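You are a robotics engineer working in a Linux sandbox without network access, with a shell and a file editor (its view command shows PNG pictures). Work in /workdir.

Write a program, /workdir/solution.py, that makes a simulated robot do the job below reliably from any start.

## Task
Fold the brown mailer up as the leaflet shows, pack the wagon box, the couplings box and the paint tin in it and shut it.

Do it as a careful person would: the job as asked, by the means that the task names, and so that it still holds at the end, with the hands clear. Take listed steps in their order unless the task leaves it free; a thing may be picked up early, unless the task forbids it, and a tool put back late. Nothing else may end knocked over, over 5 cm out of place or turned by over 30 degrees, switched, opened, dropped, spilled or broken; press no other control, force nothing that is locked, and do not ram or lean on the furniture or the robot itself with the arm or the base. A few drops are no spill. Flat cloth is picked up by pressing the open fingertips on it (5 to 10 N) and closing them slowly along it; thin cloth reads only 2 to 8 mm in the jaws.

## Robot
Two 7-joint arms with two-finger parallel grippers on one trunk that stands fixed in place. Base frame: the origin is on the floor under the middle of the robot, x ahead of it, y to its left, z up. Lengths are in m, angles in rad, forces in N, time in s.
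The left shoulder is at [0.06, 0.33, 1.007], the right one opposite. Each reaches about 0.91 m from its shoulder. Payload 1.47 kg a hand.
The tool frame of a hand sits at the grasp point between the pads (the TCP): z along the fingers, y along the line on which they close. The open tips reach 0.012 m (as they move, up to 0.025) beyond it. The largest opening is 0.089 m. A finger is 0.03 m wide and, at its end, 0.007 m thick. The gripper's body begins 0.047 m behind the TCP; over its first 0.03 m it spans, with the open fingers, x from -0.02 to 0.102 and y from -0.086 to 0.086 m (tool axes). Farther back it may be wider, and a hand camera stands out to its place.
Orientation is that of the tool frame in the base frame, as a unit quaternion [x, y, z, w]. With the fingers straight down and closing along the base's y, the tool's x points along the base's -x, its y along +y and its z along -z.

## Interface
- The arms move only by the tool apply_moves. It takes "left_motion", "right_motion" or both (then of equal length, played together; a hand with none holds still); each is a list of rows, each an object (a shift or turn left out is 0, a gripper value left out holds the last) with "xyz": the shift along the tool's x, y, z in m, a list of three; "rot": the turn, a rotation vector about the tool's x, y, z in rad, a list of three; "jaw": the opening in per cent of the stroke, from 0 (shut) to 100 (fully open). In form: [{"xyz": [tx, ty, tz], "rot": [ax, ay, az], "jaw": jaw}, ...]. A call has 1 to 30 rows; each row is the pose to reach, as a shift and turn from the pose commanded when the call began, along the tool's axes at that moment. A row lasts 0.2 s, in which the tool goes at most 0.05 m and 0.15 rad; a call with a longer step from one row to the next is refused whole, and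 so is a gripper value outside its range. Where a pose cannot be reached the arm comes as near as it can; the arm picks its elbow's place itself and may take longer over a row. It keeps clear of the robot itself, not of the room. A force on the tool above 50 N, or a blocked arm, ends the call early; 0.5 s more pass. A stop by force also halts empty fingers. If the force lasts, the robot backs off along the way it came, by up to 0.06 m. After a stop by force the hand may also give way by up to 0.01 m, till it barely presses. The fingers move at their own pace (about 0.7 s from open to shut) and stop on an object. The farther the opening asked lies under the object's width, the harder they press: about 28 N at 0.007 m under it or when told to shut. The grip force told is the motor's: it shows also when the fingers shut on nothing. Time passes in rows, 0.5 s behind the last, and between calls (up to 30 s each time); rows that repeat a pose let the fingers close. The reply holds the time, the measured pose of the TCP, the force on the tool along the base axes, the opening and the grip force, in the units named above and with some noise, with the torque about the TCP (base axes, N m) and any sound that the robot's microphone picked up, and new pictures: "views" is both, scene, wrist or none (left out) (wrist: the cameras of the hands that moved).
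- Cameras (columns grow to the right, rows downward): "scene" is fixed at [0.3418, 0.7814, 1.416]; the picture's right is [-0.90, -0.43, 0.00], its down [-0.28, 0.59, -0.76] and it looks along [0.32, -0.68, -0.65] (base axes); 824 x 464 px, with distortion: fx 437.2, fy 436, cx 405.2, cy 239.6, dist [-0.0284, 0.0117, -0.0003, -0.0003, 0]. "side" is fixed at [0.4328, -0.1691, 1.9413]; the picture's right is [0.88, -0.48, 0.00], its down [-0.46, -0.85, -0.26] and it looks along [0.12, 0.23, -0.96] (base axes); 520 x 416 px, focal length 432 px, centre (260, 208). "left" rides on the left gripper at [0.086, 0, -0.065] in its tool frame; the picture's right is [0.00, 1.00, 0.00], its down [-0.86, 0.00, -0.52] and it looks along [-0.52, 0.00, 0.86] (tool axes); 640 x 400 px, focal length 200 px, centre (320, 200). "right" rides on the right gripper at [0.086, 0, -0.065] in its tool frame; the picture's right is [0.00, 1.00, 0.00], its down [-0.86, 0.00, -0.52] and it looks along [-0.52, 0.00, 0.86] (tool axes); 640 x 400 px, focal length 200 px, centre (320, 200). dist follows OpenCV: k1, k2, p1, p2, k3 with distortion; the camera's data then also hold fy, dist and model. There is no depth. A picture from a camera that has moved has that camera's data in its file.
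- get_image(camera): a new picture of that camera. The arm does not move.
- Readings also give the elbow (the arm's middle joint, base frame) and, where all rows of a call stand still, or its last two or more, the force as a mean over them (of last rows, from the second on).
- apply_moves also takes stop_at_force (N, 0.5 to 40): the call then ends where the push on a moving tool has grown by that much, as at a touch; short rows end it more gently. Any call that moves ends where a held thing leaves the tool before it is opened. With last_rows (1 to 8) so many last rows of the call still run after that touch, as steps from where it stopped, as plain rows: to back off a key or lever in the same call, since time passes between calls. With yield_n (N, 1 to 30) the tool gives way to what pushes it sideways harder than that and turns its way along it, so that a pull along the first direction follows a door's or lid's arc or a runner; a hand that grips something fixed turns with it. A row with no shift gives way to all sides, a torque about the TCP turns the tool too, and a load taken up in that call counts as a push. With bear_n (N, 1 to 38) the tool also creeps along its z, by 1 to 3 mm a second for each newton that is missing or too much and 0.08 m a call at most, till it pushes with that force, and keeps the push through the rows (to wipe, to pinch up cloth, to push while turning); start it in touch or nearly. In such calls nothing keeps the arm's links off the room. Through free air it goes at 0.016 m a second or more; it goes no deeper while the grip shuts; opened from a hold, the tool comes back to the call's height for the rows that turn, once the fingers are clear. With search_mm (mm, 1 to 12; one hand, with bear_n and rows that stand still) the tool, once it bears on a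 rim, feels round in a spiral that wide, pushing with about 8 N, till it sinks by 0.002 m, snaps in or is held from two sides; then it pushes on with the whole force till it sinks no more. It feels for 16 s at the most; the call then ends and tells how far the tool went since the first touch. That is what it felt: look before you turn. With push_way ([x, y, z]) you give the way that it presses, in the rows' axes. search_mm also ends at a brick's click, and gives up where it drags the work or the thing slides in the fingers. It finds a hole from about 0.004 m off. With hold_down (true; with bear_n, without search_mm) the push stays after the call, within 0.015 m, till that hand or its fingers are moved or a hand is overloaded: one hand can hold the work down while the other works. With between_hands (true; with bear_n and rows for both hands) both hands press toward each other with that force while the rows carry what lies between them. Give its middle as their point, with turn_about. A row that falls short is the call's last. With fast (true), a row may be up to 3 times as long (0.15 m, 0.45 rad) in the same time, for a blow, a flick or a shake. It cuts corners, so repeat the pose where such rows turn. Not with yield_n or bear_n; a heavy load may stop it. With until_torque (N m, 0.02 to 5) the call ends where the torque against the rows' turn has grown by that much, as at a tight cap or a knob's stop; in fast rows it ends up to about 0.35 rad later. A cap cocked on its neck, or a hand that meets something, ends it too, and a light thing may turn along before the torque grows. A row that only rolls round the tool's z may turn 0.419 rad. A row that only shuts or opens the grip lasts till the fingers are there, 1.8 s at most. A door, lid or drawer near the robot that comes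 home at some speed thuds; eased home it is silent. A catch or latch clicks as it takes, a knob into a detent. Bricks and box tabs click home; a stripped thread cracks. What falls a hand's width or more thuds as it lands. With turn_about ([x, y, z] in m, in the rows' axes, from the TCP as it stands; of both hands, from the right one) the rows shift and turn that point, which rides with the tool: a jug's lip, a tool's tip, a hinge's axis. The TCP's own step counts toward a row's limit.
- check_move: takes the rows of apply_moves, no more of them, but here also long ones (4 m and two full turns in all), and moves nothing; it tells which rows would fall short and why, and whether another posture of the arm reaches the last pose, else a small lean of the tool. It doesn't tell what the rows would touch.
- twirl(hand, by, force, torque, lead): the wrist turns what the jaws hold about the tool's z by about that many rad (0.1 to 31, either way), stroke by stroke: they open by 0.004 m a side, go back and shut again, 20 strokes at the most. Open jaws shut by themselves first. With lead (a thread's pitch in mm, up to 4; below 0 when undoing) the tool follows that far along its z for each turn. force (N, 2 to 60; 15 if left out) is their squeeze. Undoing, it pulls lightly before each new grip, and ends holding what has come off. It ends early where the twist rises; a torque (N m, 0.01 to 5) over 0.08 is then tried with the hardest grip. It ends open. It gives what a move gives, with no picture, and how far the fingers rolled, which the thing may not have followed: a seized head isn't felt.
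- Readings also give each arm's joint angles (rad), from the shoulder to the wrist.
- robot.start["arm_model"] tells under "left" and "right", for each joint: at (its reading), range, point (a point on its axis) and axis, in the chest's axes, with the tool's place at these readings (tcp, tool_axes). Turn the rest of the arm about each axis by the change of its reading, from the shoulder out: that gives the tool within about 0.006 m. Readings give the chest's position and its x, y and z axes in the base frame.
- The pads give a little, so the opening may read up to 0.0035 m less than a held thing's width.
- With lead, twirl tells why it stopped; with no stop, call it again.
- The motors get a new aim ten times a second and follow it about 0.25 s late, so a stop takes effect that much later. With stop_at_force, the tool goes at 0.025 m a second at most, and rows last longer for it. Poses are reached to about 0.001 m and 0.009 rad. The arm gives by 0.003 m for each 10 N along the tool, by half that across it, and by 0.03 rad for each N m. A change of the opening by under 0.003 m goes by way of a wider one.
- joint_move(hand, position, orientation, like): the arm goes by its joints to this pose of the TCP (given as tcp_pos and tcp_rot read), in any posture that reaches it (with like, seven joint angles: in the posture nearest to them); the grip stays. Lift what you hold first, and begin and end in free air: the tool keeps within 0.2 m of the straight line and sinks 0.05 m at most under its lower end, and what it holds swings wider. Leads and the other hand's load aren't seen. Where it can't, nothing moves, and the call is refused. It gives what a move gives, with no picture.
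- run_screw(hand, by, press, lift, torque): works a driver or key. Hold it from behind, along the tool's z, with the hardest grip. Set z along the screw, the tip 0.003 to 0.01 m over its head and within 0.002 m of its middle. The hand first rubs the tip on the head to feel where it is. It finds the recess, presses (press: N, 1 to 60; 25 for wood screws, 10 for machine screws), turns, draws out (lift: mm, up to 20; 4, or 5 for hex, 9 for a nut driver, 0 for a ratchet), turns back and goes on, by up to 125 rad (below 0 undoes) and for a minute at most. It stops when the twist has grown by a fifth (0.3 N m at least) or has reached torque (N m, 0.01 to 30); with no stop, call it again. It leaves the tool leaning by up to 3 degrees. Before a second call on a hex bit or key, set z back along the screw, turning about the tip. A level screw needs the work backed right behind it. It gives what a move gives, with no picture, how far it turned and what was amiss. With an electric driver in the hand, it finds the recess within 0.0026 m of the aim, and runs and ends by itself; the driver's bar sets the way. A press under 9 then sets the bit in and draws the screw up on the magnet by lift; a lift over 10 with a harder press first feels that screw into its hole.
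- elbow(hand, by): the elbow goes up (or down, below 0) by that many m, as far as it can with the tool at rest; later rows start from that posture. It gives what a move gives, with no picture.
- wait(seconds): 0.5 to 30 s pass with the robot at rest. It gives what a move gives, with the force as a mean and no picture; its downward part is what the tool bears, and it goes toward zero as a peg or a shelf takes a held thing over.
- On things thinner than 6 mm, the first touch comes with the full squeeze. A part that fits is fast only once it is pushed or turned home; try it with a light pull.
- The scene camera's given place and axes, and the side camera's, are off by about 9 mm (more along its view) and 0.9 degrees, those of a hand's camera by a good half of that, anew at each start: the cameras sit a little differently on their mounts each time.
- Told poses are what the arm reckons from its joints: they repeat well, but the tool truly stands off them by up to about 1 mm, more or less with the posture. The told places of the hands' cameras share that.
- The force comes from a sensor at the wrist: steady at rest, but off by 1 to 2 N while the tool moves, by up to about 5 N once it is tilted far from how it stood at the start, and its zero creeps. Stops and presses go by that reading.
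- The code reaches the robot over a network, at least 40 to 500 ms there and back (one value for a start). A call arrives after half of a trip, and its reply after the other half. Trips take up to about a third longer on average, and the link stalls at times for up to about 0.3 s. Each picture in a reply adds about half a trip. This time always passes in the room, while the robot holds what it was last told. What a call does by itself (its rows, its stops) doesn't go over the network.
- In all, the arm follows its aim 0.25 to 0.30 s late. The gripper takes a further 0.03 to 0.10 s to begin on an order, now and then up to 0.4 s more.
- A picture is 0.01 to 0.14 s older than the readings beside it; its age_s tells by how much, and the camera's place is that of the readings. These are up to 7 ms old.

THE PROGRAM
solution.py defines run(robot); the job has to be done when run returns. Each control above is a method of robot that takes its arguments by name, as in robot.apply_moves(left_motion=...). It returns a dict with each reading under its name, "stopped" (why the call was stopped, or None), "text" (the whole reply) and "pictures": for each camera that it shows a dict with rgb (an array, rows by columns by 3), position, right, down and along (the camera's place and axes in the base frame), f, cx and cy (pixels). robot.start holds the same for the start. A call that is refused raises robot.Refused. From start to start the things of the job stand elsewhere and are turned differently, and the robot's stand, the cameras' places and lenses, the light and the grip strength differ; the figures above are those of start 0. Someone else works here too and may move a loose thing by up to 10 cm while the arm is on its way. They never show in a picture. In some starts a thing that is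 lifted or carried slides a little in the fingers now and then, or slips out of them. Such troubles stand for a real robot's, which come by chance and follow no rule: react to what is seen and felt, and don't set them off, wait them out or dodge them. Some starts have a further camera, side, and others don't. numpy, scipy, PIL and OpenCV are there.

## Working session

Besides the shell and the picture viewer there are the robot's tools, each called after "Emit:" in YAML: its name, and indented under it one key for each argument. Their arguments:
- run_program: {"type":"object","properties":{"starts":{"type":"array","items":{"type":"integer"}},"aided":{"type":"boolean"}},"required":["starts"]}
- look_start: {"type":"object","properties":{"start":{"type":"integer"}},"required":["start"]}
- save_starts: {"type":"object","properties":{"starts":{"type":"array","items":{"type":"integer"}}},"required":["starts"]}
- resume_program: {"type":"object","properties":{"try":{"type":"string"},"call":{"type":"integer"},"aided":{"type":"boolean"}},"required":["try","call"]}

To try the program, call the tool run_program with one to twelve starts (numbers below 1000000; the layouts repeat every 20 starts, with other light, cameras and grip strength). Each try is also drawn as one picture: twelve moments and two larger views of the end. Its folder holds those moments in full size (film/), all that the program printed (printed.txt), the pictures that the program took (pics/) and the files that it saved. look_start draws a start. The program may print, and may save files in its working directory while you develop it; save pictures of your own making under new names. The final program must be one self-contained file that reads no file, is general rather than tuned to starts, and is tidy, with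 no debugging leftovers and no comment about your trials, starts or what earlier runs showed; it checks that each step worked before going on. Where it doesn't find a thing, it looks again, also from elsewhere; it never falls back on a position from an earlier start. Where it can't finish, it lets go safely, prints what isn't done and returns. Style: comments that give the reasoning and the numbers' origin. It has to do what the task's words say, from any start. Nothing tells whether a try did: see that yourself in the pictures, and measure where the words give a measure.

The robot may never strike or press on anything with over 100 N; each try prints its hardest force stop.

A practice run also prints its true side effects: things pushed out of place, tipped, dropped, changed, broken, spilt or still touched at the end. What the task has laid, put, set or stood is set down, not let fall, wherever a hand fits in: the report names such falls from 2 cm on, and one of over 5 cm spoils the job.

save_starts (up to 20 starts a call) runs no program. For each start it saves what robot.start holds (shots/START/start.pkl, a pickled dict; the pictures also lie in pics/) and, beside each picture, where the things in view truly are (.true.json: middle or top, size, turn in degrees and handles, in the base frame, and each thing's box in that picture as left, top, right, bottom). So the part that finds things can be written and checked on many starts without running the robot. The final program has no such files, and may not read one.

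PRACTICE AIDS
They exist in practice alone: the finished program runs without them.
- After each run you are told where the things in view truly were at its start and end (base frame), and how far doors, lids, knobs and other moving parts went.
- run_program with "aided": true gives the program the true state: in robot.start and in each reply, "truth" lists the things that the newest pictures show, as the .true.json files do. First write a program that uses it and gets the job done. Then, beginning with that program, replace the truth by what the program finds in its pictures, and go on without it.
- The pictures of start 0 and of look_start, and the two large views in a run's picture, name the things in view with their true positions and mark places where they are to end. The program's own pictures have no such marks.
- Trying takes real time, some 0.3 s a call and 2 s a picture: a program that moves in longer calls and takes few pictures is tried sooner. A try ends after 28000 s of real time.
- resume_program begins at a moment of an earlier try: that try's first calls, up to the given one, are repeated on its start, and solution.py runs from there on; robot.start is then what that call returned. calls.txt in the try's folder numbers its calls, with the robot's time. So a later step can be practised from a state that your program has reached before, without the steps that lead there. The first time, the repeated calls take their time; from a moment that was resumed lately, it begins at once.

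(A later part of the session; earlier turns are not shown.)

```bash
cd /workdir && cat src/e_place.py src/f_fold.py
```

```text
# Places on the flat blank where a finger tip has 25 mm of card all round it.
PRESS_POINTS = [np.array([u * side, v, 0.0]) for side in (-1, 1)
                for u, v in ((190, 0), (124, 0), (55, 0), (55, -87), (55, 87), (55, 172), (35, 253))]
MIDDLE = np.array([0, 60, 0])  # of the flat blank
SQUARE = -90  # the mailer's yaw with its front wall toward the robot


def slide_blank(rig, x, y, table_edge):
    """Slide the flat blank toward `x`, `y`, square to the robot, under the tips of both hands, as
    far as they can go in one stroke. Pad grips card only a little better than card grips the
    table, so the blank lags, most in turning, and the hands go farther."""
    turn = 1.5 * wrap(SQUARE - heading(rig.axes[:, 0]))
    shift = 1.15 * (rig.axes.T @ ([x, y, rig.origin[2]] + rot(W, SQUARE) @ MIDDLE - rig.origin) - MIDDLE)

    def carried(point, share):
        return MIDDLE + rot(W, turn * share) @ (point - MIDDLE) + shift * share

    def reach(hand, point):
        return np.linalg.norm((point - rig.shoulder(hand))[:2])

    def margin(left, right):
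        """Room to spare, in mm: the hands apart and not crossed, over the table, and in reach."""
        apart = rig.axes @ (left - right)
        return min(np.linalg.norm(apart) - 190, apart[1] - 100,
                   *[min((rig.origin + rig.axes @ point)[0] - table_edge, reach(hand, point) - 240, 780 - reach(hand, point))
                     for hand, point in zip(HANDS, (left, right))])

    for share in (1, 0.7, 0.5, 0.35, 0.25, 0.15):
        room, points = max(((min(margin(carried(a, share * t), carried(b, share * t)) for t in (0, 0.5, 1)), (a, b))
                            for a in PRESS_POINTS for b in PRESS_POINTS), key=lambda choice: choice[0])
        if room > 0 and abs(turn * share) < 80:
            break
    else:
        raise Trouble("the blank lies out of reach")
    log('slide', share, turn, shift, points, room)
    touch = {}
    for hand, point in zip(HANDS, points):
        inward = unit((rig.shoulder(hand) - point) * [1, 1, 0])
        lean = np.interp(max(reach(hand, point), reach(hand, carried(point, share))), (600, 800), (0, 32))
        touch[hand] = tip_at(point + (CARD + 15 * sin(lean)) * W, tool(-inward, lean, inward))
    rig.ready(**{hand: shifted(touch[hand], 150 * W) for hand in HANDS})
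    rig.go(*[[shifted(touch[hand], z * W) for z in (150, 60, 6)] for hand in HANDS])
    for hand in HANDS:
        rig.settle(hand)
    rig.go(*[shifted(touch[hand], rig.give(hand, touch[hand].p, -8 * W)) for hand in HANDS], step=6); say(rig, 'on blank')
    ways = [[shifted(rig.aim(hand), carried(point, share * t) - point) for t in (0.25, 0.5, 0.75, 1)]
            for hand, point in zip(HANDS, points)]
    rig.go(*ways, step=25); say(rig, 'slid')
    rig.go(*[[shifted(way[-1], z * W) for z in (10, 150)] for way in ways])


def feel_table(rig):
    """The table's height as the arms reckon it, from a light press of both hands on the blank."""
    touch = {hand: tip_at((SIDE[hand] * 124, 0, CARD), tool(V)) for hand in HANDS}
    rig.ready(**{hand: shifted(touch[hand], 150 * W) for hand in HANDS})
    rig.go(*[[shifted(touch[hand], z * W) for z in (150, 60, 10)] for hand in HANDS])
    rig.go(*[shifted(touch[hand], -5 * W) for hand in HANDS], step=5); say(rig, 'touch')
    heights = [rig.sensed(hand).p[2] - touch[hand].p[2] for hand in HANDS]; log('heights', heights, rig.origin[2])
    rig.go(*[shifted(touch[hand], 150 * W) for hand in HANDS])
    return rig.origin[2] + np.mean(heights)


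def parked(hand, R, w=0.0):
    return tip_at((SIDE[hand] * 260, -20, 220), R, w)


def ready(rig, **cameras):
    """Bring hands to their waiting places beside the mailer, each with its camera on the given side."""
    rig.ready(**{hand: parked(hand, tool(camera)) for hand, camera in cameras.items()})


def leave(rig, hand, by):
    """Draw back along the fingers and go to the waiting place; the jaws stay as they are."""
    pose = rig.aim(hand)
    if hand in rig.pressing:
        rig.pressing.discard(hand)
        pose = shifted(rig.sensed(hand)._replace(w=pose.w), 8 * W)
    rig.go(**{hand: [pose, backed(pose, by), parked(hand, pose.R, pose.w)]})


def on_arc(hinge, out, angle, radius, behind=0.0):
    """A point of a flap that lay along `out` and is folded up by `angle`, or `behind` its mid plane."""
    return (np.asarray(hinge, float) + CARD / 2 * W + radius * (out * cos(angle) + W * sin(angle))
            + behind * (out * sin(angle) - W * cos(angle)))


def front_wall(rig):
    hinge = np.array([52, -56.5, 0])

    def pad(point, lean, w=42):
        return tip_at(point, tool(-U, lean, -V), w, -V)

    holder = tip_at((34, 18, CARD), tool(U, 30, -U))
    holder = shifted(holder, 15 * sin(30) * W)
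    ready(rig, left=U, right=-U)
    rig.go([backed(holder, 150), backed(holder, 25)], [pad(hinge - 69 * V + 120 * W + 150 * U, 7), pad(hinge - 69 * V + 8 * W, 7)])
    rig.press("left", holder, -25 * W - 6 * V); say(rig, 'held')

    def pushing(angle, lean, along, across):
        edge = on_arc(hinge, -V, angle, 61, CARD / 2)
        force = along * (V * cos(angle) - W * sin(angle)) + across * (V * sin(angle) + W * cos(angle))
        return pad(edge + rig.give("right", edge, force), lean)

    zero, push = rig.force("right"), 14.0
    rig.go(right=[pad(hinge - 68 * V, 7), pad(hinge - 64 * V - 0.5 * W, 7), pushing(0, 7, 4, -4), pushing(0, 7, push, -6)], step=3)
    say(rig, 'pushed')
    for part in (((3, 7, 1),), ((7, 9, 2.5), (12, 13, 3.7)), ((18, 17, 3.7), (25, 22, 3.7))):
        push += np.clip(14 + (rig.force("right") - zero) @ V, -3, 5)
        rig.go(right=[pushing(angle, lean, push, across) for angle, lean, across in part], step=7); say(rig, (part[-1][0], round(push)))
    rig.go(right=[pad(on_arc(hinge, -V, 20, 72), 30), pad(hinge - 72 * V + 3.5 * W, 40)]); say(rig, 'off')
    rig.go(right=[pad(hinge - 56 * V + 3.5 * W, 40)] + [pad(on_arc(hinge, -V, a, r, 1.5), 40) for a, r in ((15, 53), (30, 50), (45, 48))], step=8); say(rig, 'in')
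    way = [pad(on_arc(hinge, -V, a, 48, 1.5), 38, w) for a, w in ((60, 42), (75, 42), (90, 35), (105, 28), (120, 20), (137, 14))]
    rig.go(right=way + way[-1:] * 2, step=12); say(rig, 'over')
    rig.go(right=[pad(on_arc(hinge, -V, a, 52, 1.5), 35, 14) for a in (120, 105, 90, 70)] + [pad((52, -110, 110), 30, 14)], step=20)
    leave(rig, "right", 30)
    leave(rig, "left", 150); say(rig, 'front')


def back_wall(rig):
    hinge = np.array([38, 56.5, 0])

    def pad(point, lean, w=OPEN):
        return tip_at(point, tool(U, lean, V), w, V)

    holder = tip_at((128, 8, CARD), tool(V, 48, U))
    ready(rig, left=U, right=V)
    rig.go([pad(hinge + 234 * V + 60 * W, 3.5), pad(hinge + 234 * V + 8 * W, 3.5)], [backed(holder, 80), backed(holder, 25)])
    rig.press("right", holder, -22 * W + 2 * V); say(rig, 'held')
    rig.go(left=[pad(hinge + v * V + z * W, 3.5) for v, z in ((233, 0), (228, -0.5), (224, -2), (220, -3))], step=3)
    say(rig, 'pushed')
    rig.go(left=[pad(on_arc(hinge, V, a, r, 1.5), lean) for a, r, lean in ((1, 220, 4), (3, 220, 6), (8, 220, 9), (14, 219, 12), (21, 216, 15), (28, 212, 15))], step=15); say(rig, 28)
    rig.go(left=[pad(on_arc(hinge, V, a, r, 1.5), 15) for a, r in ((21, 217), (12, 222), (8, 234), (1, 234))]); say(rig, 'off')
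    for part in (((1, 218, 15), (8, 215, 17), (15, 213, 20), (25, 210, 22)), ((40, 206, 25), (55, 205, 25), (72, 205, 25), (90, 205, 25))):
        rig.go(left=[pad(on_arc(hinge, V, a, r, 0.5), lean) for a, r, lean in part], step=15 if part[0][0] < 5 else 30); say(rig, part[-1][0])
    way = [pad(on_arc(hinge, V, a, 200, 1.5), lean) for a, lean in ((105, 20), (120, 15), (134, 10), (148, 5))]
    rig.go(left=way + way[-1:] * 10, step=30); say(rig, 'over')
    way = [pad(on_arc(hinge, V, a, 200, 1.5), 5) for a in (125, 105, 88)] + [tip_at(on_arc(hinge, V, 78, 197), tool(U), OPEN)]
    rig.go(left=way + [backed(way[-1], 45), tip_at((-200, 50, 260), tool(U), OPEN)])
    leave(rig, "right", 100); say(rig, 'back')


def drag(rig, state, x, y):
    """Take the mailer by its raised tuck and draw it to `x`, `y`, square to the robot."""
    R, t = folded(dict(state, x=0, y=0, z=0, yaw=0))[list(PANELS).index("tuck")]
    grip = tip_at(R @ [-10, 252, CARD / 2] + t, tool(-U, 90 - state["tuck"], V), 60)
    shift = rig.axes.T @ ([x, y, state["z"]] - rig.origin)
    turn = wrap(SQUARE - state["yaw"])
    ready(rig, left=-U, right=V)
    rig.go(left=[shifted(backed(grip, 50), -120 * U), backed(grip, 50), grip])
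    rig.go(left=[grip._replace(w=0)] * 2); say(rig, 'drag grip'); log(rig.sensed('left').w)
    # The right hand keeps its distance.
    rig.go(*[[Pose(rot(W, turn * t) @ pose.p + shift * t, rot(W, turn * t) @ pose.R, pose.w) for t in (0.25, 0.5, 0.75, 1)]
             for pose in (rig.aim("left"), rig.aim("right"))], step=25)
    rig.origin, rig.axes = rig.origin + rig.axes @ shift, rot(W, SQUARE)
    rig.go(left=[rig.aim("left")._replace(w=60)] * 2); say(rig, 'dragged')
    leave(rig, "left", 50)


def hold_base(rig, hand, u=30, lean=15):
    """Hold the base down from the hand's own side."""
    out = SIDE[hand] * U
    holder = tip_at(u * out + (CARD + 15 * sin(lean)) * W, tool(out, lean, out))
    rig.go(**{hand: [backed(holder, 150), backed(holder, 25)]})
    rig.press(hand, holder, -20 * W)


def ear(rig, hand, end):
    """`end` is -1 for the front ear and 1 for the back one."""
    side = SIDE[hand]
    toward = unit([side, -0.27 if end < 0 else 0, 0])
    R = tool(side * np.cross(W, toward), 50, toward)
    straight = tool(V, 50, side * U)

    def tip(u, v, z=25, R=R):
        return tip_at((side * u, end * v, z), R)

    rig.go(**{hand: [tip(190, 95, 85, straight), tip(124, 94, 28, straight)]})
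    rig.go(**{hand: [tip(122, 80, R=straight), tip(125, 58, R=straight), tip(115, 40), tip(95, 20), tip(75, 17)] + [tip(60, 29)] * 8}, step=14)
    say(rig, 'ear')
    rig.go(**{hand: [tip(75, 19), tip(100, 19, 30), tip(125, 25, 45), tip(190, 40, 95)]}, step=25); say(rig, 'off')


def ear_grip(angle, w):
    """The right hand on the right back ear, the back wall standing at `angle`."""
    turn = rot(U, angle - 90)
    return tip_at([90, 56.5, CARD / 2] + turn @ [0, -29, 33], turn @ tool(-V, 25, -V), w)


def lid_back(rig, state):
    angle = state["back"]
    ready(rig, left=-U, right=-V)
    start = ear_grip(angle, 44)
    rig.go(right=[shifted(backed(start, 70), 60 * U - 20 * V), backed(start, 50), start]); say(rig, 'at ear')
    rig.go(right=[start._replace(w=0)] * 2); say(rig, 'grip'); log(rig.sensed('right').w)
    rig.pressing.add("right")
    pull = [ear_grip(a, 0) for a in np.linspace(angle, 90, 5)]
    rig.go(right=pull + [shifted(pull[-1], rig.give("right", pull[-1].p, -8 * W))], step=6); say(rig, 'pulled')

    def tuck(lid, direction, w):
        crease = on_arc([-20, 56.5, 61], V, lid, 109.6)
        return tip_at(crease + 22 * (V * cos(direction) + W * sin(direction)), tool(-U, 90 - direction, V), w)

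    start = tuck(state["lid"] + 86 - angle, state["tuck"] + 86 - angle, 60)
    rig.go(left=[shifted(backed(start, 50), -120 * U), backed(start, 50), start]); say(rig, 'before')
    rig.go(left=[start._replace(w=0)] * 2)
    rig.go(left=[tuck(*p, 0) for p in ((80, 88), (65, 80), (50, 80), (35, 80), (35, 80))], step=20); say(rig, 'lid back')
    rig.go(left=[tuck(*p, 0) for p in ((50, 80), (63, 80))] + [tuck(63, 80, 60)] * 2, step=20); say(rig, 'off')
    leave(rig, "left", 50)
    rig.go(right=pull[:0:-1], step=6)
    rig.pressing.discard("right")
    rig.go(right=[pull[1]._replace(w=44)] * 2)
    leave(rig, "right", 70); say(rig, 'released')


def on_ears(rig, hand, w, z):
    out = SIDE[hand] * U
    return tip_at(96 * out + 3 * V + z * W, tool(out), w)


def side_axes(hand, lean, tilt=0):
    return rot(np.cross(W, SIDE[hand] * U), lean) @ tool(V if hand == "left" else -V, tilt, -V)


def side_pad(hand, u, z, lean, w=OPEN, tilt=0):
    out = SIDE[hand] * U
    return tip_at(u * out + z * W - tilt / 5 * V, side_axes(hand, lean, tilt), w, out)


def curl_side(rig, hand):
    def way(*points):
        return {hand: [side_pad(hand, *p) for p in points]}

    rig.go(**way((231, 40, 3.5), (231, 8, 3.5)))
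    rig.go(**way((230, 0, 3.5), (224, -0.5, 3.5), (219, -2, 3.5), (213, -3, 3.5)), step=3); say(rig, 'pushed')
    rig.go(**way((213, 0, 4), (213, 6, 8), (212, 14, 15), (210, 22, 22), (207, 30, 30), (203, 38, 35), (198, 46, 38), (191, 55, 40)), step=10)
    rig.go(**way((178, 72, 40), (162, 87, 40), (140, 100, 40), (118, 107, 40)), step=15); say(rig, 'curl')
    rig.go(**way((160, 95, 40), (200, 70, 40), (240, 55, 40))); say(rig, 'off')


def side_wall(rig, hand, first):
    out = SIDE[hand] * U
    hinge = 93.2 * out

    def pad(u, z, lean, w, tilt):
        return side_pad(hand, u, z, lean, w, tilt if hand == "left" else tilt / 3)

    def upper(angle, radius, lean, w):
        return tip_at(on_arc(hinge, out, angle, radius), side_axes(hand, lean), w, -out)

    holder = OTHER[hand]
    if first:
        rig.unpress(holder, [tip_at(-50 * out + 85 * W, tool(-out, 15, -out)), on_ears(rig, holder, OPEN, 90), on_ears(rig, holder, OPEN, 72)])
        rig.settle(holder)
        rig.pressing.add(holder)
        rig.go(**{holder: on_ears(rig, holder, OPEN, 60)}, step=4); say(rig, 'on ears')
    rig.go(**{hand: [upper(*p) for p in ((25, 170, 42, 0), (2, 143, 42, 0))]})
    rig.go(**{hand: [upper(*p) for p in ((3, 124, 42, 0), (15, 122, 42, 0), (30, 118, 45, 0), (45, 112, 48, 0), (60, 104, 50, 0), (75, 98, 50, 20))]}, step=18); say(rig, 'raise')
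    if first:
        for w, z in ((80, 56.5), (70, 53), (60, 50)):
            rig.go(**{holder: on_ears(rig, holder, w, z)}); say(rig, 'upright')
    rig.go(**{hand: [upper(*p) for p in ((90, 95, 50, 40), (102, 94, 50, 55))] + [pad(96, 42, 50, 60, 10)]}, step=14); say(rig, 'up')
    rig.go(**{hand: [pad(*p) for p in ((95.5, 37, 35, 58, 18), (95.5, 34, 22, 54, 18), (95.5, 28, 10, 48, 18))]}, step=5); say(rig, 'mid')
    rig.go(**{hand: [pad(*p) for p in ((95.5, 22, 3, 42, 17), (95.5, 16, 0, 36, 15), (95.5, 13, 0, 28, 15), (95.5, 12, 0, 20, 15), (95.5, 12, 0, 14, 15))]}, step=5); say(rig, 'low')
    shut = pad(95, 13, 0, 10, 15)._replace(w=0)
    rig.go(**{hand: [shut] * 4}); say(rig, 'pinch'); log(rig.sensed(hand).w)
    if first:
        leave(rig, holder, 60); say(rig, 'unheld')
    rig.go(**{hand: [shut._replace(w=30)] * 3}); say(rig, 'open')
    top = tip_at(88 * out - 5 * V + 68 * W, side_axes(hand, 0, 15))
    rig.go(**{hand: [backed(shut._replace(w=30), 70)] * 2 + [backed(top, 14)] * 2})
    rig.go(**{hand: [top, shifted(top, rig.give(hand, top.p, -22 * W))]}, step=3); say(rig, 'seat')
    rig.go(**{hand: [top, backed(top, 30)]}, step=10)
    leave(rig, hand, 30); say(rig, 'away')
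    if not first:
        leave(rig, holder, 100)
```

```bash
cd /workdir && cat src/g_pack.py src/h_shut.py src/i_job.py src/y_dev.py
```

```text
BOARD = 6.0  # thickness of the board that the goods stand on
# Where each thing goes in the tray, and the side of the hand's camera there. The jaws close across
# that side, so the fingers find 20 mm or more beside each thing.
PACKING = {WAGON: ((-22, -16), -U), COUPLINGS: ((-22, 29), -V), TIN: ((50, 4), -U)}


def grip_width(thing):
    return thing.size[0 if thing is COUPLINGS else 1]


def grip_on(rig, thing, place, yaw, others):
    """The right hand's pose round a thing at `place` and `yaw` (base frame), and its lean. The tips
    reach 13 mm down the thing's sides."""
    out = unit((place - SHOULDER["right"]) * [1, 1, 0])
    if thing is TIN:  # any way round: keep the fingers off the nearest other thing
        camera = min((other - place for other in others), key=np.linalg.norm) * [1, 1, 0] if others else out
        camera = camera if np.linalg.norm(camera) < 90 else out
    else:
        camera = rot(W, yaw + (90 if thing is COUPLINGS else 0)) @ U
    camera = rig.axes.T @ unit(camera) * (1 if camera @ out >= 0 else -1)
    # Upright, the hand reaches 700 mm from the shoulder.
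    lean = np.interp(np.linalg.norm((place - SHOULDER["right"])[:2]), (680, 780), (0, 22))
    tips = rig.axes.T @ (place - rig.origin) + (thing.size[2] - 13) * W
    return tip_at(tips, tool(camera, lean, -camera), grip_width(thing)), lean


def pack(rig, thing, pick, lean):
    """Carry a thing from the pose `pick` into the tray and set it down."""
    width = pick.w
    spot, camera = PACKING[thing]
    wide = pick._replace(w=min(width + 28, OPEN))
    rig.go(right=[shifted(wide, z * W) for z in (110, 70, 25)])
    rig.go(right=wide, step=8, stop_at_force=8, carrying=True); say(rig, 'at')
    shut = pick._replace(w=width - 8)
    rig.go(right=[shut] * 2); say(rig, 'grip'); log(rig.sensed('right').w, rig.force('right'))
    if not -5 < rig.sensed("right").w - width < 4:
        raise Trouble("the %s is not in the jaws" % thing.name)
    place = tip_at((*spot, CARD + thing.size[2] - 13), tool(camera, lean, -camera), width)._replace(w=shut.w)
    lifted, over = shifted(shut, 85 * W), shifted(place, 90 * W)
    # The wrist rolls the way that keeps its camera from passing the shoulder, where its joint ends.
    out = heading(pick.p - rig.shoulder("right"))
    first, last = (wrap(heading(pose.R[:, 0]) - out) for pose in (lifted, over))
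    half = Pose(over.p * [0, 0, 1] + [170, -16, 0], rot(W, (last - first) / 2) @ lifted.R, shut.w)
    rig.go(right=[lifted, half, over, shifted(place, 16 * W)], carrying=True); say(rig, 'over'); log(rig.sensed('right').w)
    rig.move(right=shifted(place, -8 * W), stop_at_force=3, step=4, carrying=True); say(rig, 'down'); log(rig.sensed('right').p - place.p)
    let_go = rig.aim("right")._replace(w=width + 8)
    rig.go(right=[let_go] * 2 + [shifted(let_go, 100 * W), shifted(let_go, 130 * W + 60 * U)]); say(rig, 'packed')


def lid_axes(lid):
    """Along the lid from its hinge, and out of its outer face; `lid` is 0 lying back and 180 shut."""
    return V * cos(lid) + W * sin(lid), V * sin(lid) - W * cos(lid)


def on_lid(lid, u, s, inside=0.0, back=5.0):
    """The back wall leans out as far as its ears let it, which sets the hinge 5 mm back."""
    along, outer = lid_axes(lid)
    return np.array([u, 56.5 + back, 62.3]) + s * along - inside * outer


def tuck_grip(hand, lid, tuck, w):
    u, lean = (30, 30) if hand == "right" else (-10, 0)
    return tip_at(on_lid(lid, u, 109.6) + 22 * lid_axes(tuck)[0], rot(U, tuck - 90) @ tool(-U, lean, U), w)


def crease_wing(rig, hand, lid, tuck):
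    """The other hand takes the lid by the tuck, and keeps it."""
    holder, side = OTHER[hand], SIDE[hand]

    def tip(u, inside):
        return tip_at(on_lid(lid, side * u, 60, inside), tool(-V, 50, side * U))

    start = tuck_grip(holder, lid, tuck, 60)
    rig.go(**{holder: [shifted(backed(start, 50), -120 * side * U), backed(start, 50), start]})
    rig.go(**{holder: [start._replace(w=0)] * 2}); say(rig, 'tuck')
    rig.go(**{hand: [shifted(tip(200, 0), 50 * W), tip(165, -36), tip(120, -34)]})
    rig.go(**{hand: [tip(*p) for p in ((120, -15), (120, 10), (110, 32), (92, 46), (71, 46), (71, 46))]}, step=12); say(rig, 'wing')
    rig.go(**{hand: [tip(100, 50), tip(150, 50)]}, step=25); say(rig, 'off')
    leave(rig, hand, 30)


def on_wall(w):
    return tip_at((89.8, -20, 47), tool(-V, 40, -V), w)


def over_tuck(lid, tuck, radius, off=0.0):
    """The shut left fingers, upright, on the tuck's outer face."""
    along, outer = lid_axes(lid + tuck)
    return tip_at(on_lid(lid, 0, 109.6) + radius * along + (CARD / 2 + 4.5 * abs(outer[1]) + off) * outer, tool(-U))


def crease_flaps(rig, lid, tuck):
    ready(rig, left=-U, right=-U)
    rig.go(left=parked("left", tool(-V)))
    crease_wing(rig, "left", lid, tuck)
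    rig.go(right=[rig.aim("right")._replace(w=60)] * 2)
    leave(rig, "right", 50); say(rig, 'released')
    ready(rig, left=-U, right=-V)
    crease_wing(rig, "right", lid, tuck)
    rig.go(right=[shifted(backed(on_wall(38), 70), 60 * U), backed(on_wall(38), 50), on_wall(38)]); say(rig, 'at wall')
    rig.go(right=[on_wall(0)] * 2); say(rig, 'wall'); log(rig.sensed('right').w)
    rig.pressing.add("right")
    rig.go(right=shifted(on_wall(0), rig.give("right", on_wall(0).p, -6 * W)), step=3)
    behind = over_tuck(lid, tuck - lid, 36, 26)
    rig.go(left=[rig.aim("left")._replace(w=44)] * 2 + [backed(rig.aim("left")._replace(w=44), 55)] + [shifted(behind, 45 * W)] * 2 + [behind]); say(rig, 'behind')
    rig.go(left=[over_tuck(*p) for p in ((70, 20, 34), (90, 25, 34), (110, 28, 36))], step=20); say(rig, 'pushed')
    rig.go(left=[over_tuck(111, *p) for p in ((45, 41), (65, 42), (85, 42), (102, 41), (102, 41))], step=10); say(rig, 'tuck bent')
    rig.go(left=[over_tuck(111, 75, 50), shifted(over_tuck(111, 60, 62), 40 * W)], step=20); say(rig, 'eased')
    leave(rig, "left", 30)
    rig.go(right=on_wall(0), step=3)
    rig.pressing.discard("right")
    rig.go(right=[on_wall(36)] * 2)
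    leave(rig, "right", 50); say(rig, 'creased')


def on_wing(hand, lid, s, reach, wing, depth):
    """One finger's corner on the lid, `s` from the hinge and `reach` from the middle; the
    other's beside the wing, `wing` from the middle and `depth` inside the lid."""
    side = SIDE[hand]
    along, outer = lid_axes(lid)
    z = -unit([side * np.interp(lid, (145, 166), (0.85, 0.4)), np.interp(lid, (75, 100, 140), (0.52, 0.28, 0)), 1])
    span = side * (wing - reach) * U - (depth + CARD / 2) * outer
    span -= along * (span @ z) / (along @ z)
    y = -side * unit(span)
    x = np.cross(y, z)
    x, y = x * -np.sign(x @ along), y * -np.sign(x @ along)
    corner = on_lid(lid, side * reach, s, -CARD / 2)
    return tip_at(corner + 15 * x, np.stack([x, y, z], 1), min(np.linalg.norm(span), OPEN), -span)


def on_tuck(lid, tuck, radius, s):
    """The left hand with one finger on the lid and the other on the tuck."""
    back = on_lid(lid, -15, s, -CARD / 2, 0)
    along, outer = lid_axes(lid + tuck)
    span = back - (on_lid(lid, -15, 109.6, back=0) + radius * along + CARD / 2 * outer)
    return tip_at(back, tool(-U, np.degrees(np.arctan2(span[2], span[1])), -V), np.linalg.norm(span), V)


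def wings_in(rig, lid):
    def both(*ways):
        return [[on_wing(hand, *p) for p in ways] for hand in HANDS]

    ready(rig, left=V, right=V)
    wide = [on_wing(hand, lid - 8, 102, 62, 122, 42) for hand in HANDS]
    rig.go(*[[shifted(pose, SIDE[hand] * 70 * U + 60 * W), backed(pose, 30), pose] for hand, pose in zip(HANDS, wide)]); say(rig, 'wide')
    rig.go(*both((lid - 3, 102, 60, 114, 38), (lid - 3, 101, 54, 98, 36), (lid - 2, 99, 50, 85, 32), (lid, 96, 48, 76, 28)), step=8); say(rig, 'wings')
    for part in (((96, 92), (108, 87)), ((118, 84), (130, 82), (142, 82))):
        rig.go(*both(*[(*p, 48, 76, 27) for p in part]), step=4); say(rig, part[-1][0])
    rig.go(*both((146, 82, 49, 92, 28), (152, 84, 50, 112, 28), (160, 88, 52, 120, 28), (167, 90, 52, 120, 26), (167, 90, 52, 120, 26)), step=6); say(rig, 'pressed')
    rig.go(*both(*[(angle, 88, 52, 120, 28) for angle in (150, 130, 115)]), step=10); say(rig, 'eased')
    rig.go(*[[backed(rig.aim(hand), 50), parked(hand, rig.aim(hand).R, 78)] for hand in HANDS]); say(rig, 'left')


def backstop():
    toward = unit([1, 0.17, 0])
    return tip_at((-20, 70.5, 44), tool(np.cross(W, toward), 55, toward))


def tuck_in(rig):
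    ready(rig, left=-U, right=V)
    start, stop = on_tuck(122, 40, 48, 75), backstop()
    rig.go([shifted(start, -100 * U + 50 * W), backed(start, 40), start], [shifted(stop, 160 * U + 30 * V + 60 * W), shifted(stop, 20 * V + 10 * W), shifted(stop, 10 * V)]); say(rig, 'before')
    rig.go(on_tuck(140, 40, 48, 75), stop, step=8); say(rig, 'on lid')
    for part in (((55, 47, 73), (78, 44, 68)), ((98, 40, 64), (120, 37, 62), (120, 37, 62))):
        rig.go(left=[on_tuck(140, *p) for p in part], step=6); say(rig, part[-1][0])
    rig.go(left=on_tuck(149, 120, 36, 62), step=4); say(rig, 'edge')
    rig.go(left=on_tuck(158, 116, 35, 62), step=4); say(rig, 'in')
    rig.go(left=[tip_at(on_lid(lid, -15, 62, -CARD / 2, 0), tool(-U, lean, -V), 72, V) for lid, lean in ((158, 12), (162, 8), (170, 4), (177, 2))], step=6); say(rig, 'down')
    top = tip_at(on_lid(180, -10, 92, -CARD / 2, 0), tool(-U))
    rig.go(left=[shifted(rig.aim("left"), 30 * W)] * 2); say(rig, 'lifted')
    rig.go(right=[shifted(stop, 20 * V + 30 * W), shifted(stop, 130 * U + 20 * V + 70 * W)])
    rig.go(left=[backed(top, 35)] * 3 + [backed(top, 15)])
    rig.go(left=[top, shifted(top, rig.give("left", top.p, -8 * W))], step=4); say(rig, 'pressed')
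    leave(rig, "left", 60)
    leave(rig, "right", 30); say(rig, 'shut')


# ---------------------------------------------------------------------------------------------
# The job: each step is followed by a look, and done again if the look doesn't bear it out.

TABLE = 740.0  # a desk's usual height: a first guess, which the pictures and a touch correct
WALLS_AND_LID = ("back", "lid", "tuck", "front")


def viewpoint(hand, camera):
    """The hand's camera 360 mm from the mailer and 30 degrees to its own side, where the folded
    walls stand out against the table. The mailer shows 12 degrees off the fingers' line, clear of them."""
    R = tool(camera, 30, SIDE[hand] * U)
    return Pose(np.array([0, 30, 60]) - R @ (360 * np.array([-sin(12), 0, cos(12)]) + [86, 0, -65]), R, 0)


class Job:
    def __init__(self, robot):
        self.robot, self.rig = robot, Rig(robot)
        self.mounts = {hand: np.zeros(6) for hand in HANDS}
        self.state = flat_state(450, 180, TABLE, SQUARE)
        self.table_edge = None
        self.goods = {}
        self.work_place = None

    def view(self, hand):
        picture = self.robot.get_image(camera=hand)["pictures"][hand]; keep(self, hand)
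        return View(hand, picture, self.state["z"], self.mounts[hand])

    def views(self, left, right):
        """A picture from each side of the mailer, with the cameras on these sides of the hands."""
        rig = self.rig
        rig.origin = np.array([np.clip(self.state["x"], 400, 500), np.clip(self.state["y"], 100, 250), self.state["z"]])
        rig.axes = rot(W, SQUARE)
        rig.ready(left=viewpoint("left", left), right=viewpoint("right", right))
        return [self.view(hand) for hand in HANDS]

    def adopt(self, state):
        self.state = state
        self.rig.origin, self.rig.axes = np.array([state["x"], state["y"], state["z"]]), rot(W, state["yaw"]); report(self)

    def look_for_blank(self, sides=((V, V),)):
        """Find the flat blank wherever it lies, from more places until it shows."""
        views = []
        for x, y in ((self.state["x"], self.state["y"]), (500, 250), (400, 100)):
            self.state.update(x=x, y=y)
            for left, right in sides:
                views += self.views(left, right)
            state, score = find_blank(views, self.state["z"])
            state, share = refine(views, state, PLACE); log('blank', score, share)
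            if score > 0.6:
                self.adopt(state)
                return views
            sides = ((V, -V), (-V, V))
        raise Trouble("the flat mailer is not to be seen")

    def calibrate(self, views, free):
        """The blank's known outline shows how the hands' cameras really sit on their mounts."""
        for _ in range(2):
            self.state, share = refine(views, self.state, free, self.mounts)
        self.adopt(self.state); log('calibrated', share, self.mounts)

    def look(self, free=WALLS_AND_LID, sides=(V, V), *outcomes):
        """Find the mailer again. Each outcome gives the creases that a step may have changed. If
        none fits, look from the other sides too, farther round and with all creases free."""
        guesses = [dict(self.state, **outcome) for outcome in outcomes] + [self.state]
        views = self.views(*sides)
        state, share = fit_mailer(views, guesses, free); log('share', share)
        if share < 0.7:
            views += self.views(-sides[0], -sides[1])
            state, share = fit_mailer(views, guesses, free, span=120); log('share', share)
        if share < 0.7:
            state, share = fit_mailer(views, [state], list(PANELS)[1:]); log('share', share)
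        if share < 0.5:
            raise Trouble("the mailer is not to be seen")
        self.adopt(state)

    def attempt(self, act, done, *looking):
        """Act and look until `done`. A step that breaks off may still have done its work."""
        for _ in range(4):
            try:
                act()
            except Trouble as trouble:
                print("Broke off:", trouble); broke(trouble)
                self.rig.retreat()
            self.look(*looking)
            if done(self.state):
                return
        raise Trouble("four attempts failed")

    def look_for_goods(self, things):
        """Look over the table on the right, from more places until these things have shown."""
        rig, missing = self.rig, list(things)
        for x, y in ((520, -160), (400, -230), (600, -60), (600, -300), (380, -30)):
            rig.ready(right=rig.from_base(tip_at((x, y, self.state["z"] + 300), tool(V), 60)))
            view = self.view("right")
            for thing in missing[:]:
                found = find_thing(view, thing, self.state["z"] + BOARD); log(thing.name, found)
                if found:
                    self.goods[thing] = found
                    missing.remove(thing)
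            if not missing:
                return
        raise Trouble("the %s is not to be seen" % missing[0].name)

    def clear_of_goods(self, x, y, room):
        """`y`, or farther left if goods stand less than `room` to the right of a mailer at `x`."""
        return max([y] + [place[1] + room for place, _ in self.goods.values() if place[0] < x + 140])

    def is_at(self, x, y, distance, turn):
        return np.hypot(self.state["x"] - x, self.state["y"] - y) < distance and abs(wrap(self.state["yaw"] - SQUARE)) < turn

    def bring_to_work_place(self):
        """The folding moves need the mailer where both arms reach all round it."""
        for _ in range(3):
            if self.is_at(*self.work_place, 30, 9):
                return
            drag(self.rig, self.state, *self.work_place)
            self.state.update(x=self.work_place[0], y=self.work_place[1], yaw=SQUARE)
            self.look()

    def lay_out(self):
        rig = self.rig
        start = [View(name, picture, TABLE) for name, picture in self.robot.start["pictures"].items()]
        self.state = find_blank(start, TABLE)[0]
        views = self.look_for_blank(((V, -V), (-V, V)))
        self.calibrate(views, PLACE + ("z",))
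        self.table_edge = find_table_edge(views, self.state)
        self.look_for_goods(PACKING)
        # The leaflet stands behind the blank, so the blank goes no more than 20 mm farther back than
        # it lies; at 440 the left hand just reaches behind it. The right hand needs 320 mm of room.
        x = min(np.vstack(outlines(self.state))[:, 0].max() + 20 - 283, 440)
        y = self.clear_of_goods(x, np.interp(x, (340, 440), (160, 220)), 310); log('edge', self.table_edge, 'flat at', x, y)
        for _ in range(14):
            if self.is_at(x, y, 30, 10) and self.state["x"] < x + 12:
                break
            try:
                slide_blank(rig, x, y, self.table_edge + 15)
            except Trouble as trouble:
                print("Broke off:", trouble); broke(trouble)
                rig.retreat()
            self.look_for_blank()
        self.state["z"] = feel_table(rig)
        self.adopt(self.state)
        views = [self.view(hand) for hand in HANDS]
        rig.ready(**{hand: tip_at((SIDE[hand] * 130, 30, 170), tool(SIDE[hand] * U)) for hand in HANDS})
        views += [self.view(hand) for hand in HANDS]
        views += self.look_for_blank(((-V, V), (V, -V)))
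        self.calibrate(views, PLACE)
        x = max(440, self.table_edge + 62)
        self.work_place = x, self.clear_of_goods(x, 220, 320); log('work at', self.work_place)

    def raise_back_wall(self):
        self.attempt(lambda: back_wall(self.rig), lambda state: state["back"] > 55,
                     WALLS_AND_LID[:3], (V, V), dict(back=68, lid=79, tuck=80))

    def raise_front_wall(self):
        def act():
            self.bring_to_work_place()
            front_wall(self.rig)

        self.attempt(act, lambda state: state["front"] > 55, WALLS_AND_LID, (V, -V), dict(front=70))

    def fold_ears(self, hand):
        rig, holder = self.rig, OTHER[hand]
        ears = {hand + " back ear": 1, hand + " front ear": -1}
        chain = (hand + " outer", hand + " top") if hand == "left" else ()

        def act():
            self.bring_to_work_place()
            ready(rig, **{hand: V, holder: SIDE[holder] * U})
            hold_base(rig, holder, *((45, 20) if hand == "right" else ()))
            for name, end in ears.items():
                if self.state[name] < 60:
                    ear(rig, hand, end)
            # Once the walls stand upright, the ears' lower edges would pin a flat side wall down.
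            if chain:
                curl_side(rig, hand)
            leave(rig, hand, 10)
            leave(rig, holder, 100)

        self.attempt(act, lambda state: min(state[name] for name in ears) > 60, WALLS_AND_LID + tuple(ears) + chain,
                     (-V, V) if chain else (V, V), dict.fromkeys(ears, 80), dict(dict.fromkeys(ears, 80), **dict.fromkeys(chain, 22)))

    def bend_lid_back(self):
        def act():
            self.bring_to_work_place()
            lid_back(self.rig, self.state)

        self.attempt(act, lambda state: state["lid"] < state["back"] - 12, WALLS_AND_LID, (V, -V), dict(lid=42, tuck=60))

    def lock_side(self, hand):
        rig, holder = self.rig, OTHER[hand]
        outer, top, inner = (hand + part for part in (" outer", " top", " inner"))
        locked = {outer: 90, top: 85, inner: 95, hand + " front ear": 90, hand + " back ear": 90,
                  "back": 86, "front": 88, "lid": 62, "tuck": 80}

        def act():
            self.bring_to_work_place()
            ready(rig, **{hand: -SIDE[hand] * V, holder: SIDE[holder] * U})
            hold_base(rig, holder)
            if self.state[outer] + self.state[top] / 2 < 12:
                curl_side(rig, hand)
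            side_wall(rig, hand, hand == "right"); log('clicks', rig.clicks)

        self.attempt(act, lambda state: state[outer] > 82 and state[top] + state[inner] > 150,
                     WALLS_AND_LID + (outer, top), (-V, V), locked, {outer: 60, top: 60, inner: 50})

    def in_tray(self):
        """The goods that stand in the tray, seen from straight above it."""
        rig = self.rig
        rig.ready(right=tip_at((86, -10, 170), tool(-U), 60))
        view = self.view("right")
        found = {thing: find_thing(view, thing, self.state["z"] + CARD) for thing in PACKING}; log('tray', [(t.name, f and (rig.axes.T @ (f[0] - rig.origin), f[1])) for t, f in found.items()])
        return {thing: at for thing, at in found.items() if at and (abs(rig.axes.T @ (at[0] - rig.origin)) < (80, 50, 9)).all()}

    def pack_goods(self):
        rig = self.rig
        # Nearer the right arm, which has to reach across the box to shut it.
        x = max(430, self.table_edge + 75)
        self.work_place = x, self.clear_of_goods(x, 130, 215)
        self.bring_to_work_place()
        ready(rig, left=-V)
        for thing in PACKING:
            for _ in range(4):
                try:
                    for _ in range(4):
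                        others = [at[0] for other, at in self.goods.items() if other is not thing]
                        pick, lean = grip_on(rig, thing, *self.goods[thing], others)
                        rig.ready(right=shifted(pick, 110 * W))
                        rig.go(right=shifted(pick._replace(w=min(pick.w + 28, OPEN)), 110 * W))
                        found = find_thing(self.view("right"), thing, self.state["z"] + BOARD); log('hover', found, self.goods[thing])
                        if not found:
                            self.look_for_goods([thing])
                            continue
                        moved = np.linalg.norm(found[0] - self.goods[thing][0])
                        self.goods[thing] = found
                        if moved < 20:
                            break
                    pack(rig, thing, *grip_on(rig, thing, *self.goods[thing], others))
                except Trouble as trouble:
                    print("Broke off:", trouble); broke(trouble)
                    rig.retreat()
                if thing in self.in_tray():
                    del self.goods[thing]
                    break
                self.look_for_goods([thing])
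            else:
                raise Trouble("the %s could not be put in" % thing.name)
        self.look(WALLS_AND_LID[:3], (-V, V))

    def crease_lid_flaps(self):
        wings = ("left wing", "right wing")
        self.attempt(lambda: crease_flaps(self.rig, self.state["lid"], self.state["tuck"]),
                     lambda state: min(state[name] for name in wings) > 30 and state["tuck"] - state["lid"] > 30,
                     WALLS_AND_LID[:3] + wings, (V, -V), dict(dict.fromkeys(wings, 55), lid=85, tuck=136))

    def put_wings_in(self):
        wings = ("left wing", "right wing")
        self.attempt(lambda: wings_in(self.rig, self.state["lid"]),
                     lambda state: state["lid"] > 120 and min(state[name] for name in wings) > 75,
                     WALLS_AND_LID[:3] + wings, (-V, V), dict(dict.fromkeys(wings, 88), lid=138, tuck=185))

    def shut_lid(self):
        self.attempt(lambda: tuck_in(self.rig), lambda state: state["lid"] > 172,
                     WALLS_AND_LID[:3], (-V, V), dict(lid=180, tuck=267))


def run(robot):
    job = Job(robot)
    steps = [("lay the blank out", job.lay_out),
             ("raise the back wall", job.raise_back_wall),
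             ("raise the front wall", job.raise_front_wall),
             ("fold the right ears in", lambda: job.fold_ears("right")),
             ("fold the left ears in", lambda: job.fold_ears("left")),
             ("bend the lid back", job.bend_lid_back),
             ("lock the right side wall", lambda: job.lock_side("right")),
             ("lock the left side wall", lambda: job.lock_side("left")),
             ("pack the goods", job.pack_goods),
             ("crease the lid's flaps", job.crease_lid_flaps),
             ("put the wings in", job.put_wings_in),
             ("shut the lid", job.shut_lid)]
    steps = begin(job, steps)
    for i, (name, step) in enumerate(steps):
        try:
            mark(job, name)
            step()
        except (Trouble, robot.Refused) as trouble:
            broke(trouble)
            job.rig.retreat()
            print("Stopped: %s. Not done: %s." % (trouble, "; ".join(name for name, _ in steps[i:])))
            return
    print("The mailer is folded, packed and shut.")

import pickle
np.set_printoptions(precision=1, suppress=True, linewidth=200)
_log = open('log.txt', 'w')
def log(*a):
    _log.write(' '.join(str(x) for x in a) + '\n'); _log.flush()
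TRUTH = {}
def note(o):
    for t in o.get('truth', []) or []: TRUTH[t['name'].replace('brown mailer ', '')] = t
def true_pose(T):
    t = T['brown mailer']; c = np.array(t['centre'][:2]) * 1000; y = np.radians(t['yaw'])
    R = np.array([[np.cos(y), -np.sin(y)], [np.sin(y), np.cos(y)]]); A = [[1, 0, 0], [0, 1, 0], [0, 0, 57.3]]; b = [0, 0, 0]
    for n, p in (('front wall', (0, -56.5)), ('back wall', (0, 56.5)), ('left outer wall', (-93.2, 0)), ('right outer wall', (93.2, 0))):
        if n in T:
            q = R @ p; d = np.array(T[n]['pivot'][:2]) * 1000 - c - q
            if abs(d).max() < 2.2:
                A += [[1, 0, -q[1]], [0, 1, q[0]]]; b += list(d)
                A += [[0, 0, 50]]; b += [50 * np.radians(wrap(heading(T[n]['axis']) - t['yaw'], 90))]
    d = np.linalg.lstsq(np.array(A, float), np.array(b, float), rcond=None)[0]
    return np.array([*(c + d[:2]), t['yaw'] + np.degrees(d[2])])
def truth_frame(g): pass
def truth_angles(g=None):
    return {''.join(w[0] for w in n.split()): t['now'] for n, t in TRUTH.items() if 'now' in t}
def say(g, tag, hands=HANDS):
    o = g.reading; note(o)
    tr = sorted(o.get('truth', []) or [], key=lambda t: t['name'])
    a = ' '.join(f"{''.join(w[0] for w in t['name'].split()[2:])}={t['now']:.0f}" for t in tr if 'now' in t and abs(t['now']) > 2.5)
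    m = ' '.join(f"M{np.round(g.axes.T @ (np.array(t['centre']) * 1000 - g.origin))} {wrap(t['yaw'] - heading(g.axes[:, 0])):.0f} {t['tilt']}" for t in tr if t['name'] == 'brown mailer')
    snd = [l for l in o.get('text', '').split('\n') if 'click' in l or 'thud' in l]
    log(f"{tag} t={o['time']:.0f}", *[f"{h[0].upper()} e{np.round(g.sensed(h).p - g.aim(h).p).astype(int)} F{np.round(g.force(h)).astype(int)} w{g.sensed(h).w:.0f}" for h in hands if np.linalg.norm(g.force(h)) > 1.5 or np.linalg.norm(g.sensed(h).p - g.aim(h).p) > 2.5], '|', a, m, '|', o.get('stopped') or '', *snd)
def heard(o):
    l = [l for l in o.get('text', '').split('\n') if l and not l.startswith(('left_', 'right_', 'time', 'chest', 'truth', 'left joints', 'right joints', 'stopped', 'stops so'))]
    if l: log('HEARD', l)
_n = [0]; _calls = [0]; _seen = {}; _shots = []
class Counted:
    def __init__(s, r): s._r = r; s.start = r.start; s.Refused = r.Refused; s.last = r.start
    def __getattr__(s, k):
        def f(**kw):
            _calls[0] += 1; s.last = getattr(s._r, k)(**kw); return s.last
        return f
def keep(job, cam):
    o = job.robot.last; note(o); c = dict(o['pictures'][cam]); T = {t['name'].replace('brown mailer ', ''): t for t in o.get('truth', []) or []}
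    _seen.update(T); c['png'] = cv2.imencode('.png', c.pop('rgb'))[1]
    pickle.dump(dict(pictures={cam: c}, truth=T, state=dict(job.state), mounts=dict(job.mounts)), open(f'view_{_n[0]:03d}_{cam}.pkl', 'wb')); _n[0] += 1
def short(n): return ''.join(w[0] for w in n.split()) if ' ' in n else n
def report(job):
    s = job.state; e = ''
    if 'brown mailer' in _seen: e = np.array([s['x'], s['y'], s['yaw']]) - true_pose(_seen)
    log(f"LOOK v{_n[0]} t={job.rig.reading['time']:.0f} ({s['x']:.0f},{s['y']:.0f},{s['z']:.1f},{s['yaw']:.0f}) err{e}", *[f'{short(n)}={s[n]:.0f}' for n in PANELS if abs(s[n]) > 2.5]); _seen.clear()
def broke(e):
    import traceback; log('TROUBLE', e, [l.name + ':' + str(l.lineno) for l in traceback.extract_tb(e.__traceback__)][1:])
def mark(job, name):
    log(f"STEP {name} call={_calls[0]} t={job.rig.reading['time']:.0f}")
    pickle.dump({k: ({t.name: v for t, v in job.goods.items()} if k == 'goods' else getattr(job, k)) for k in ('mounts', 'state', 'table_edge', 'goods', 'work_place')} | dict(call=_calls[0], w={h: job.rig.told[h].w for h in HANDS}), open(f"job_{name.replace(' ', '_')}.pkl", 'wb'))
def begin(job, steps):
    job.robot = job.rig.robot = Counted(job.robot)
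    if RESUME:
        name, blob = RESUME; d = pickle.loads(blob); _calls[0] = d.pop('call')
        for h, w in d.pop('w').items(): job.rig.told[h] = job.rig.told[h]._replace(w=w)
        d['goods'] = {t: d['goods'][t.name] for t in PACKING if t.name in d['goods']}
        job.__dict__.update(d); job.adopt(job.state)
        steps = steps[[n for n, _ in steps].index(name):]
    return steps[:[n for n, _ in steps].index(UNTIL) + 1] if UNTIL else steps
```

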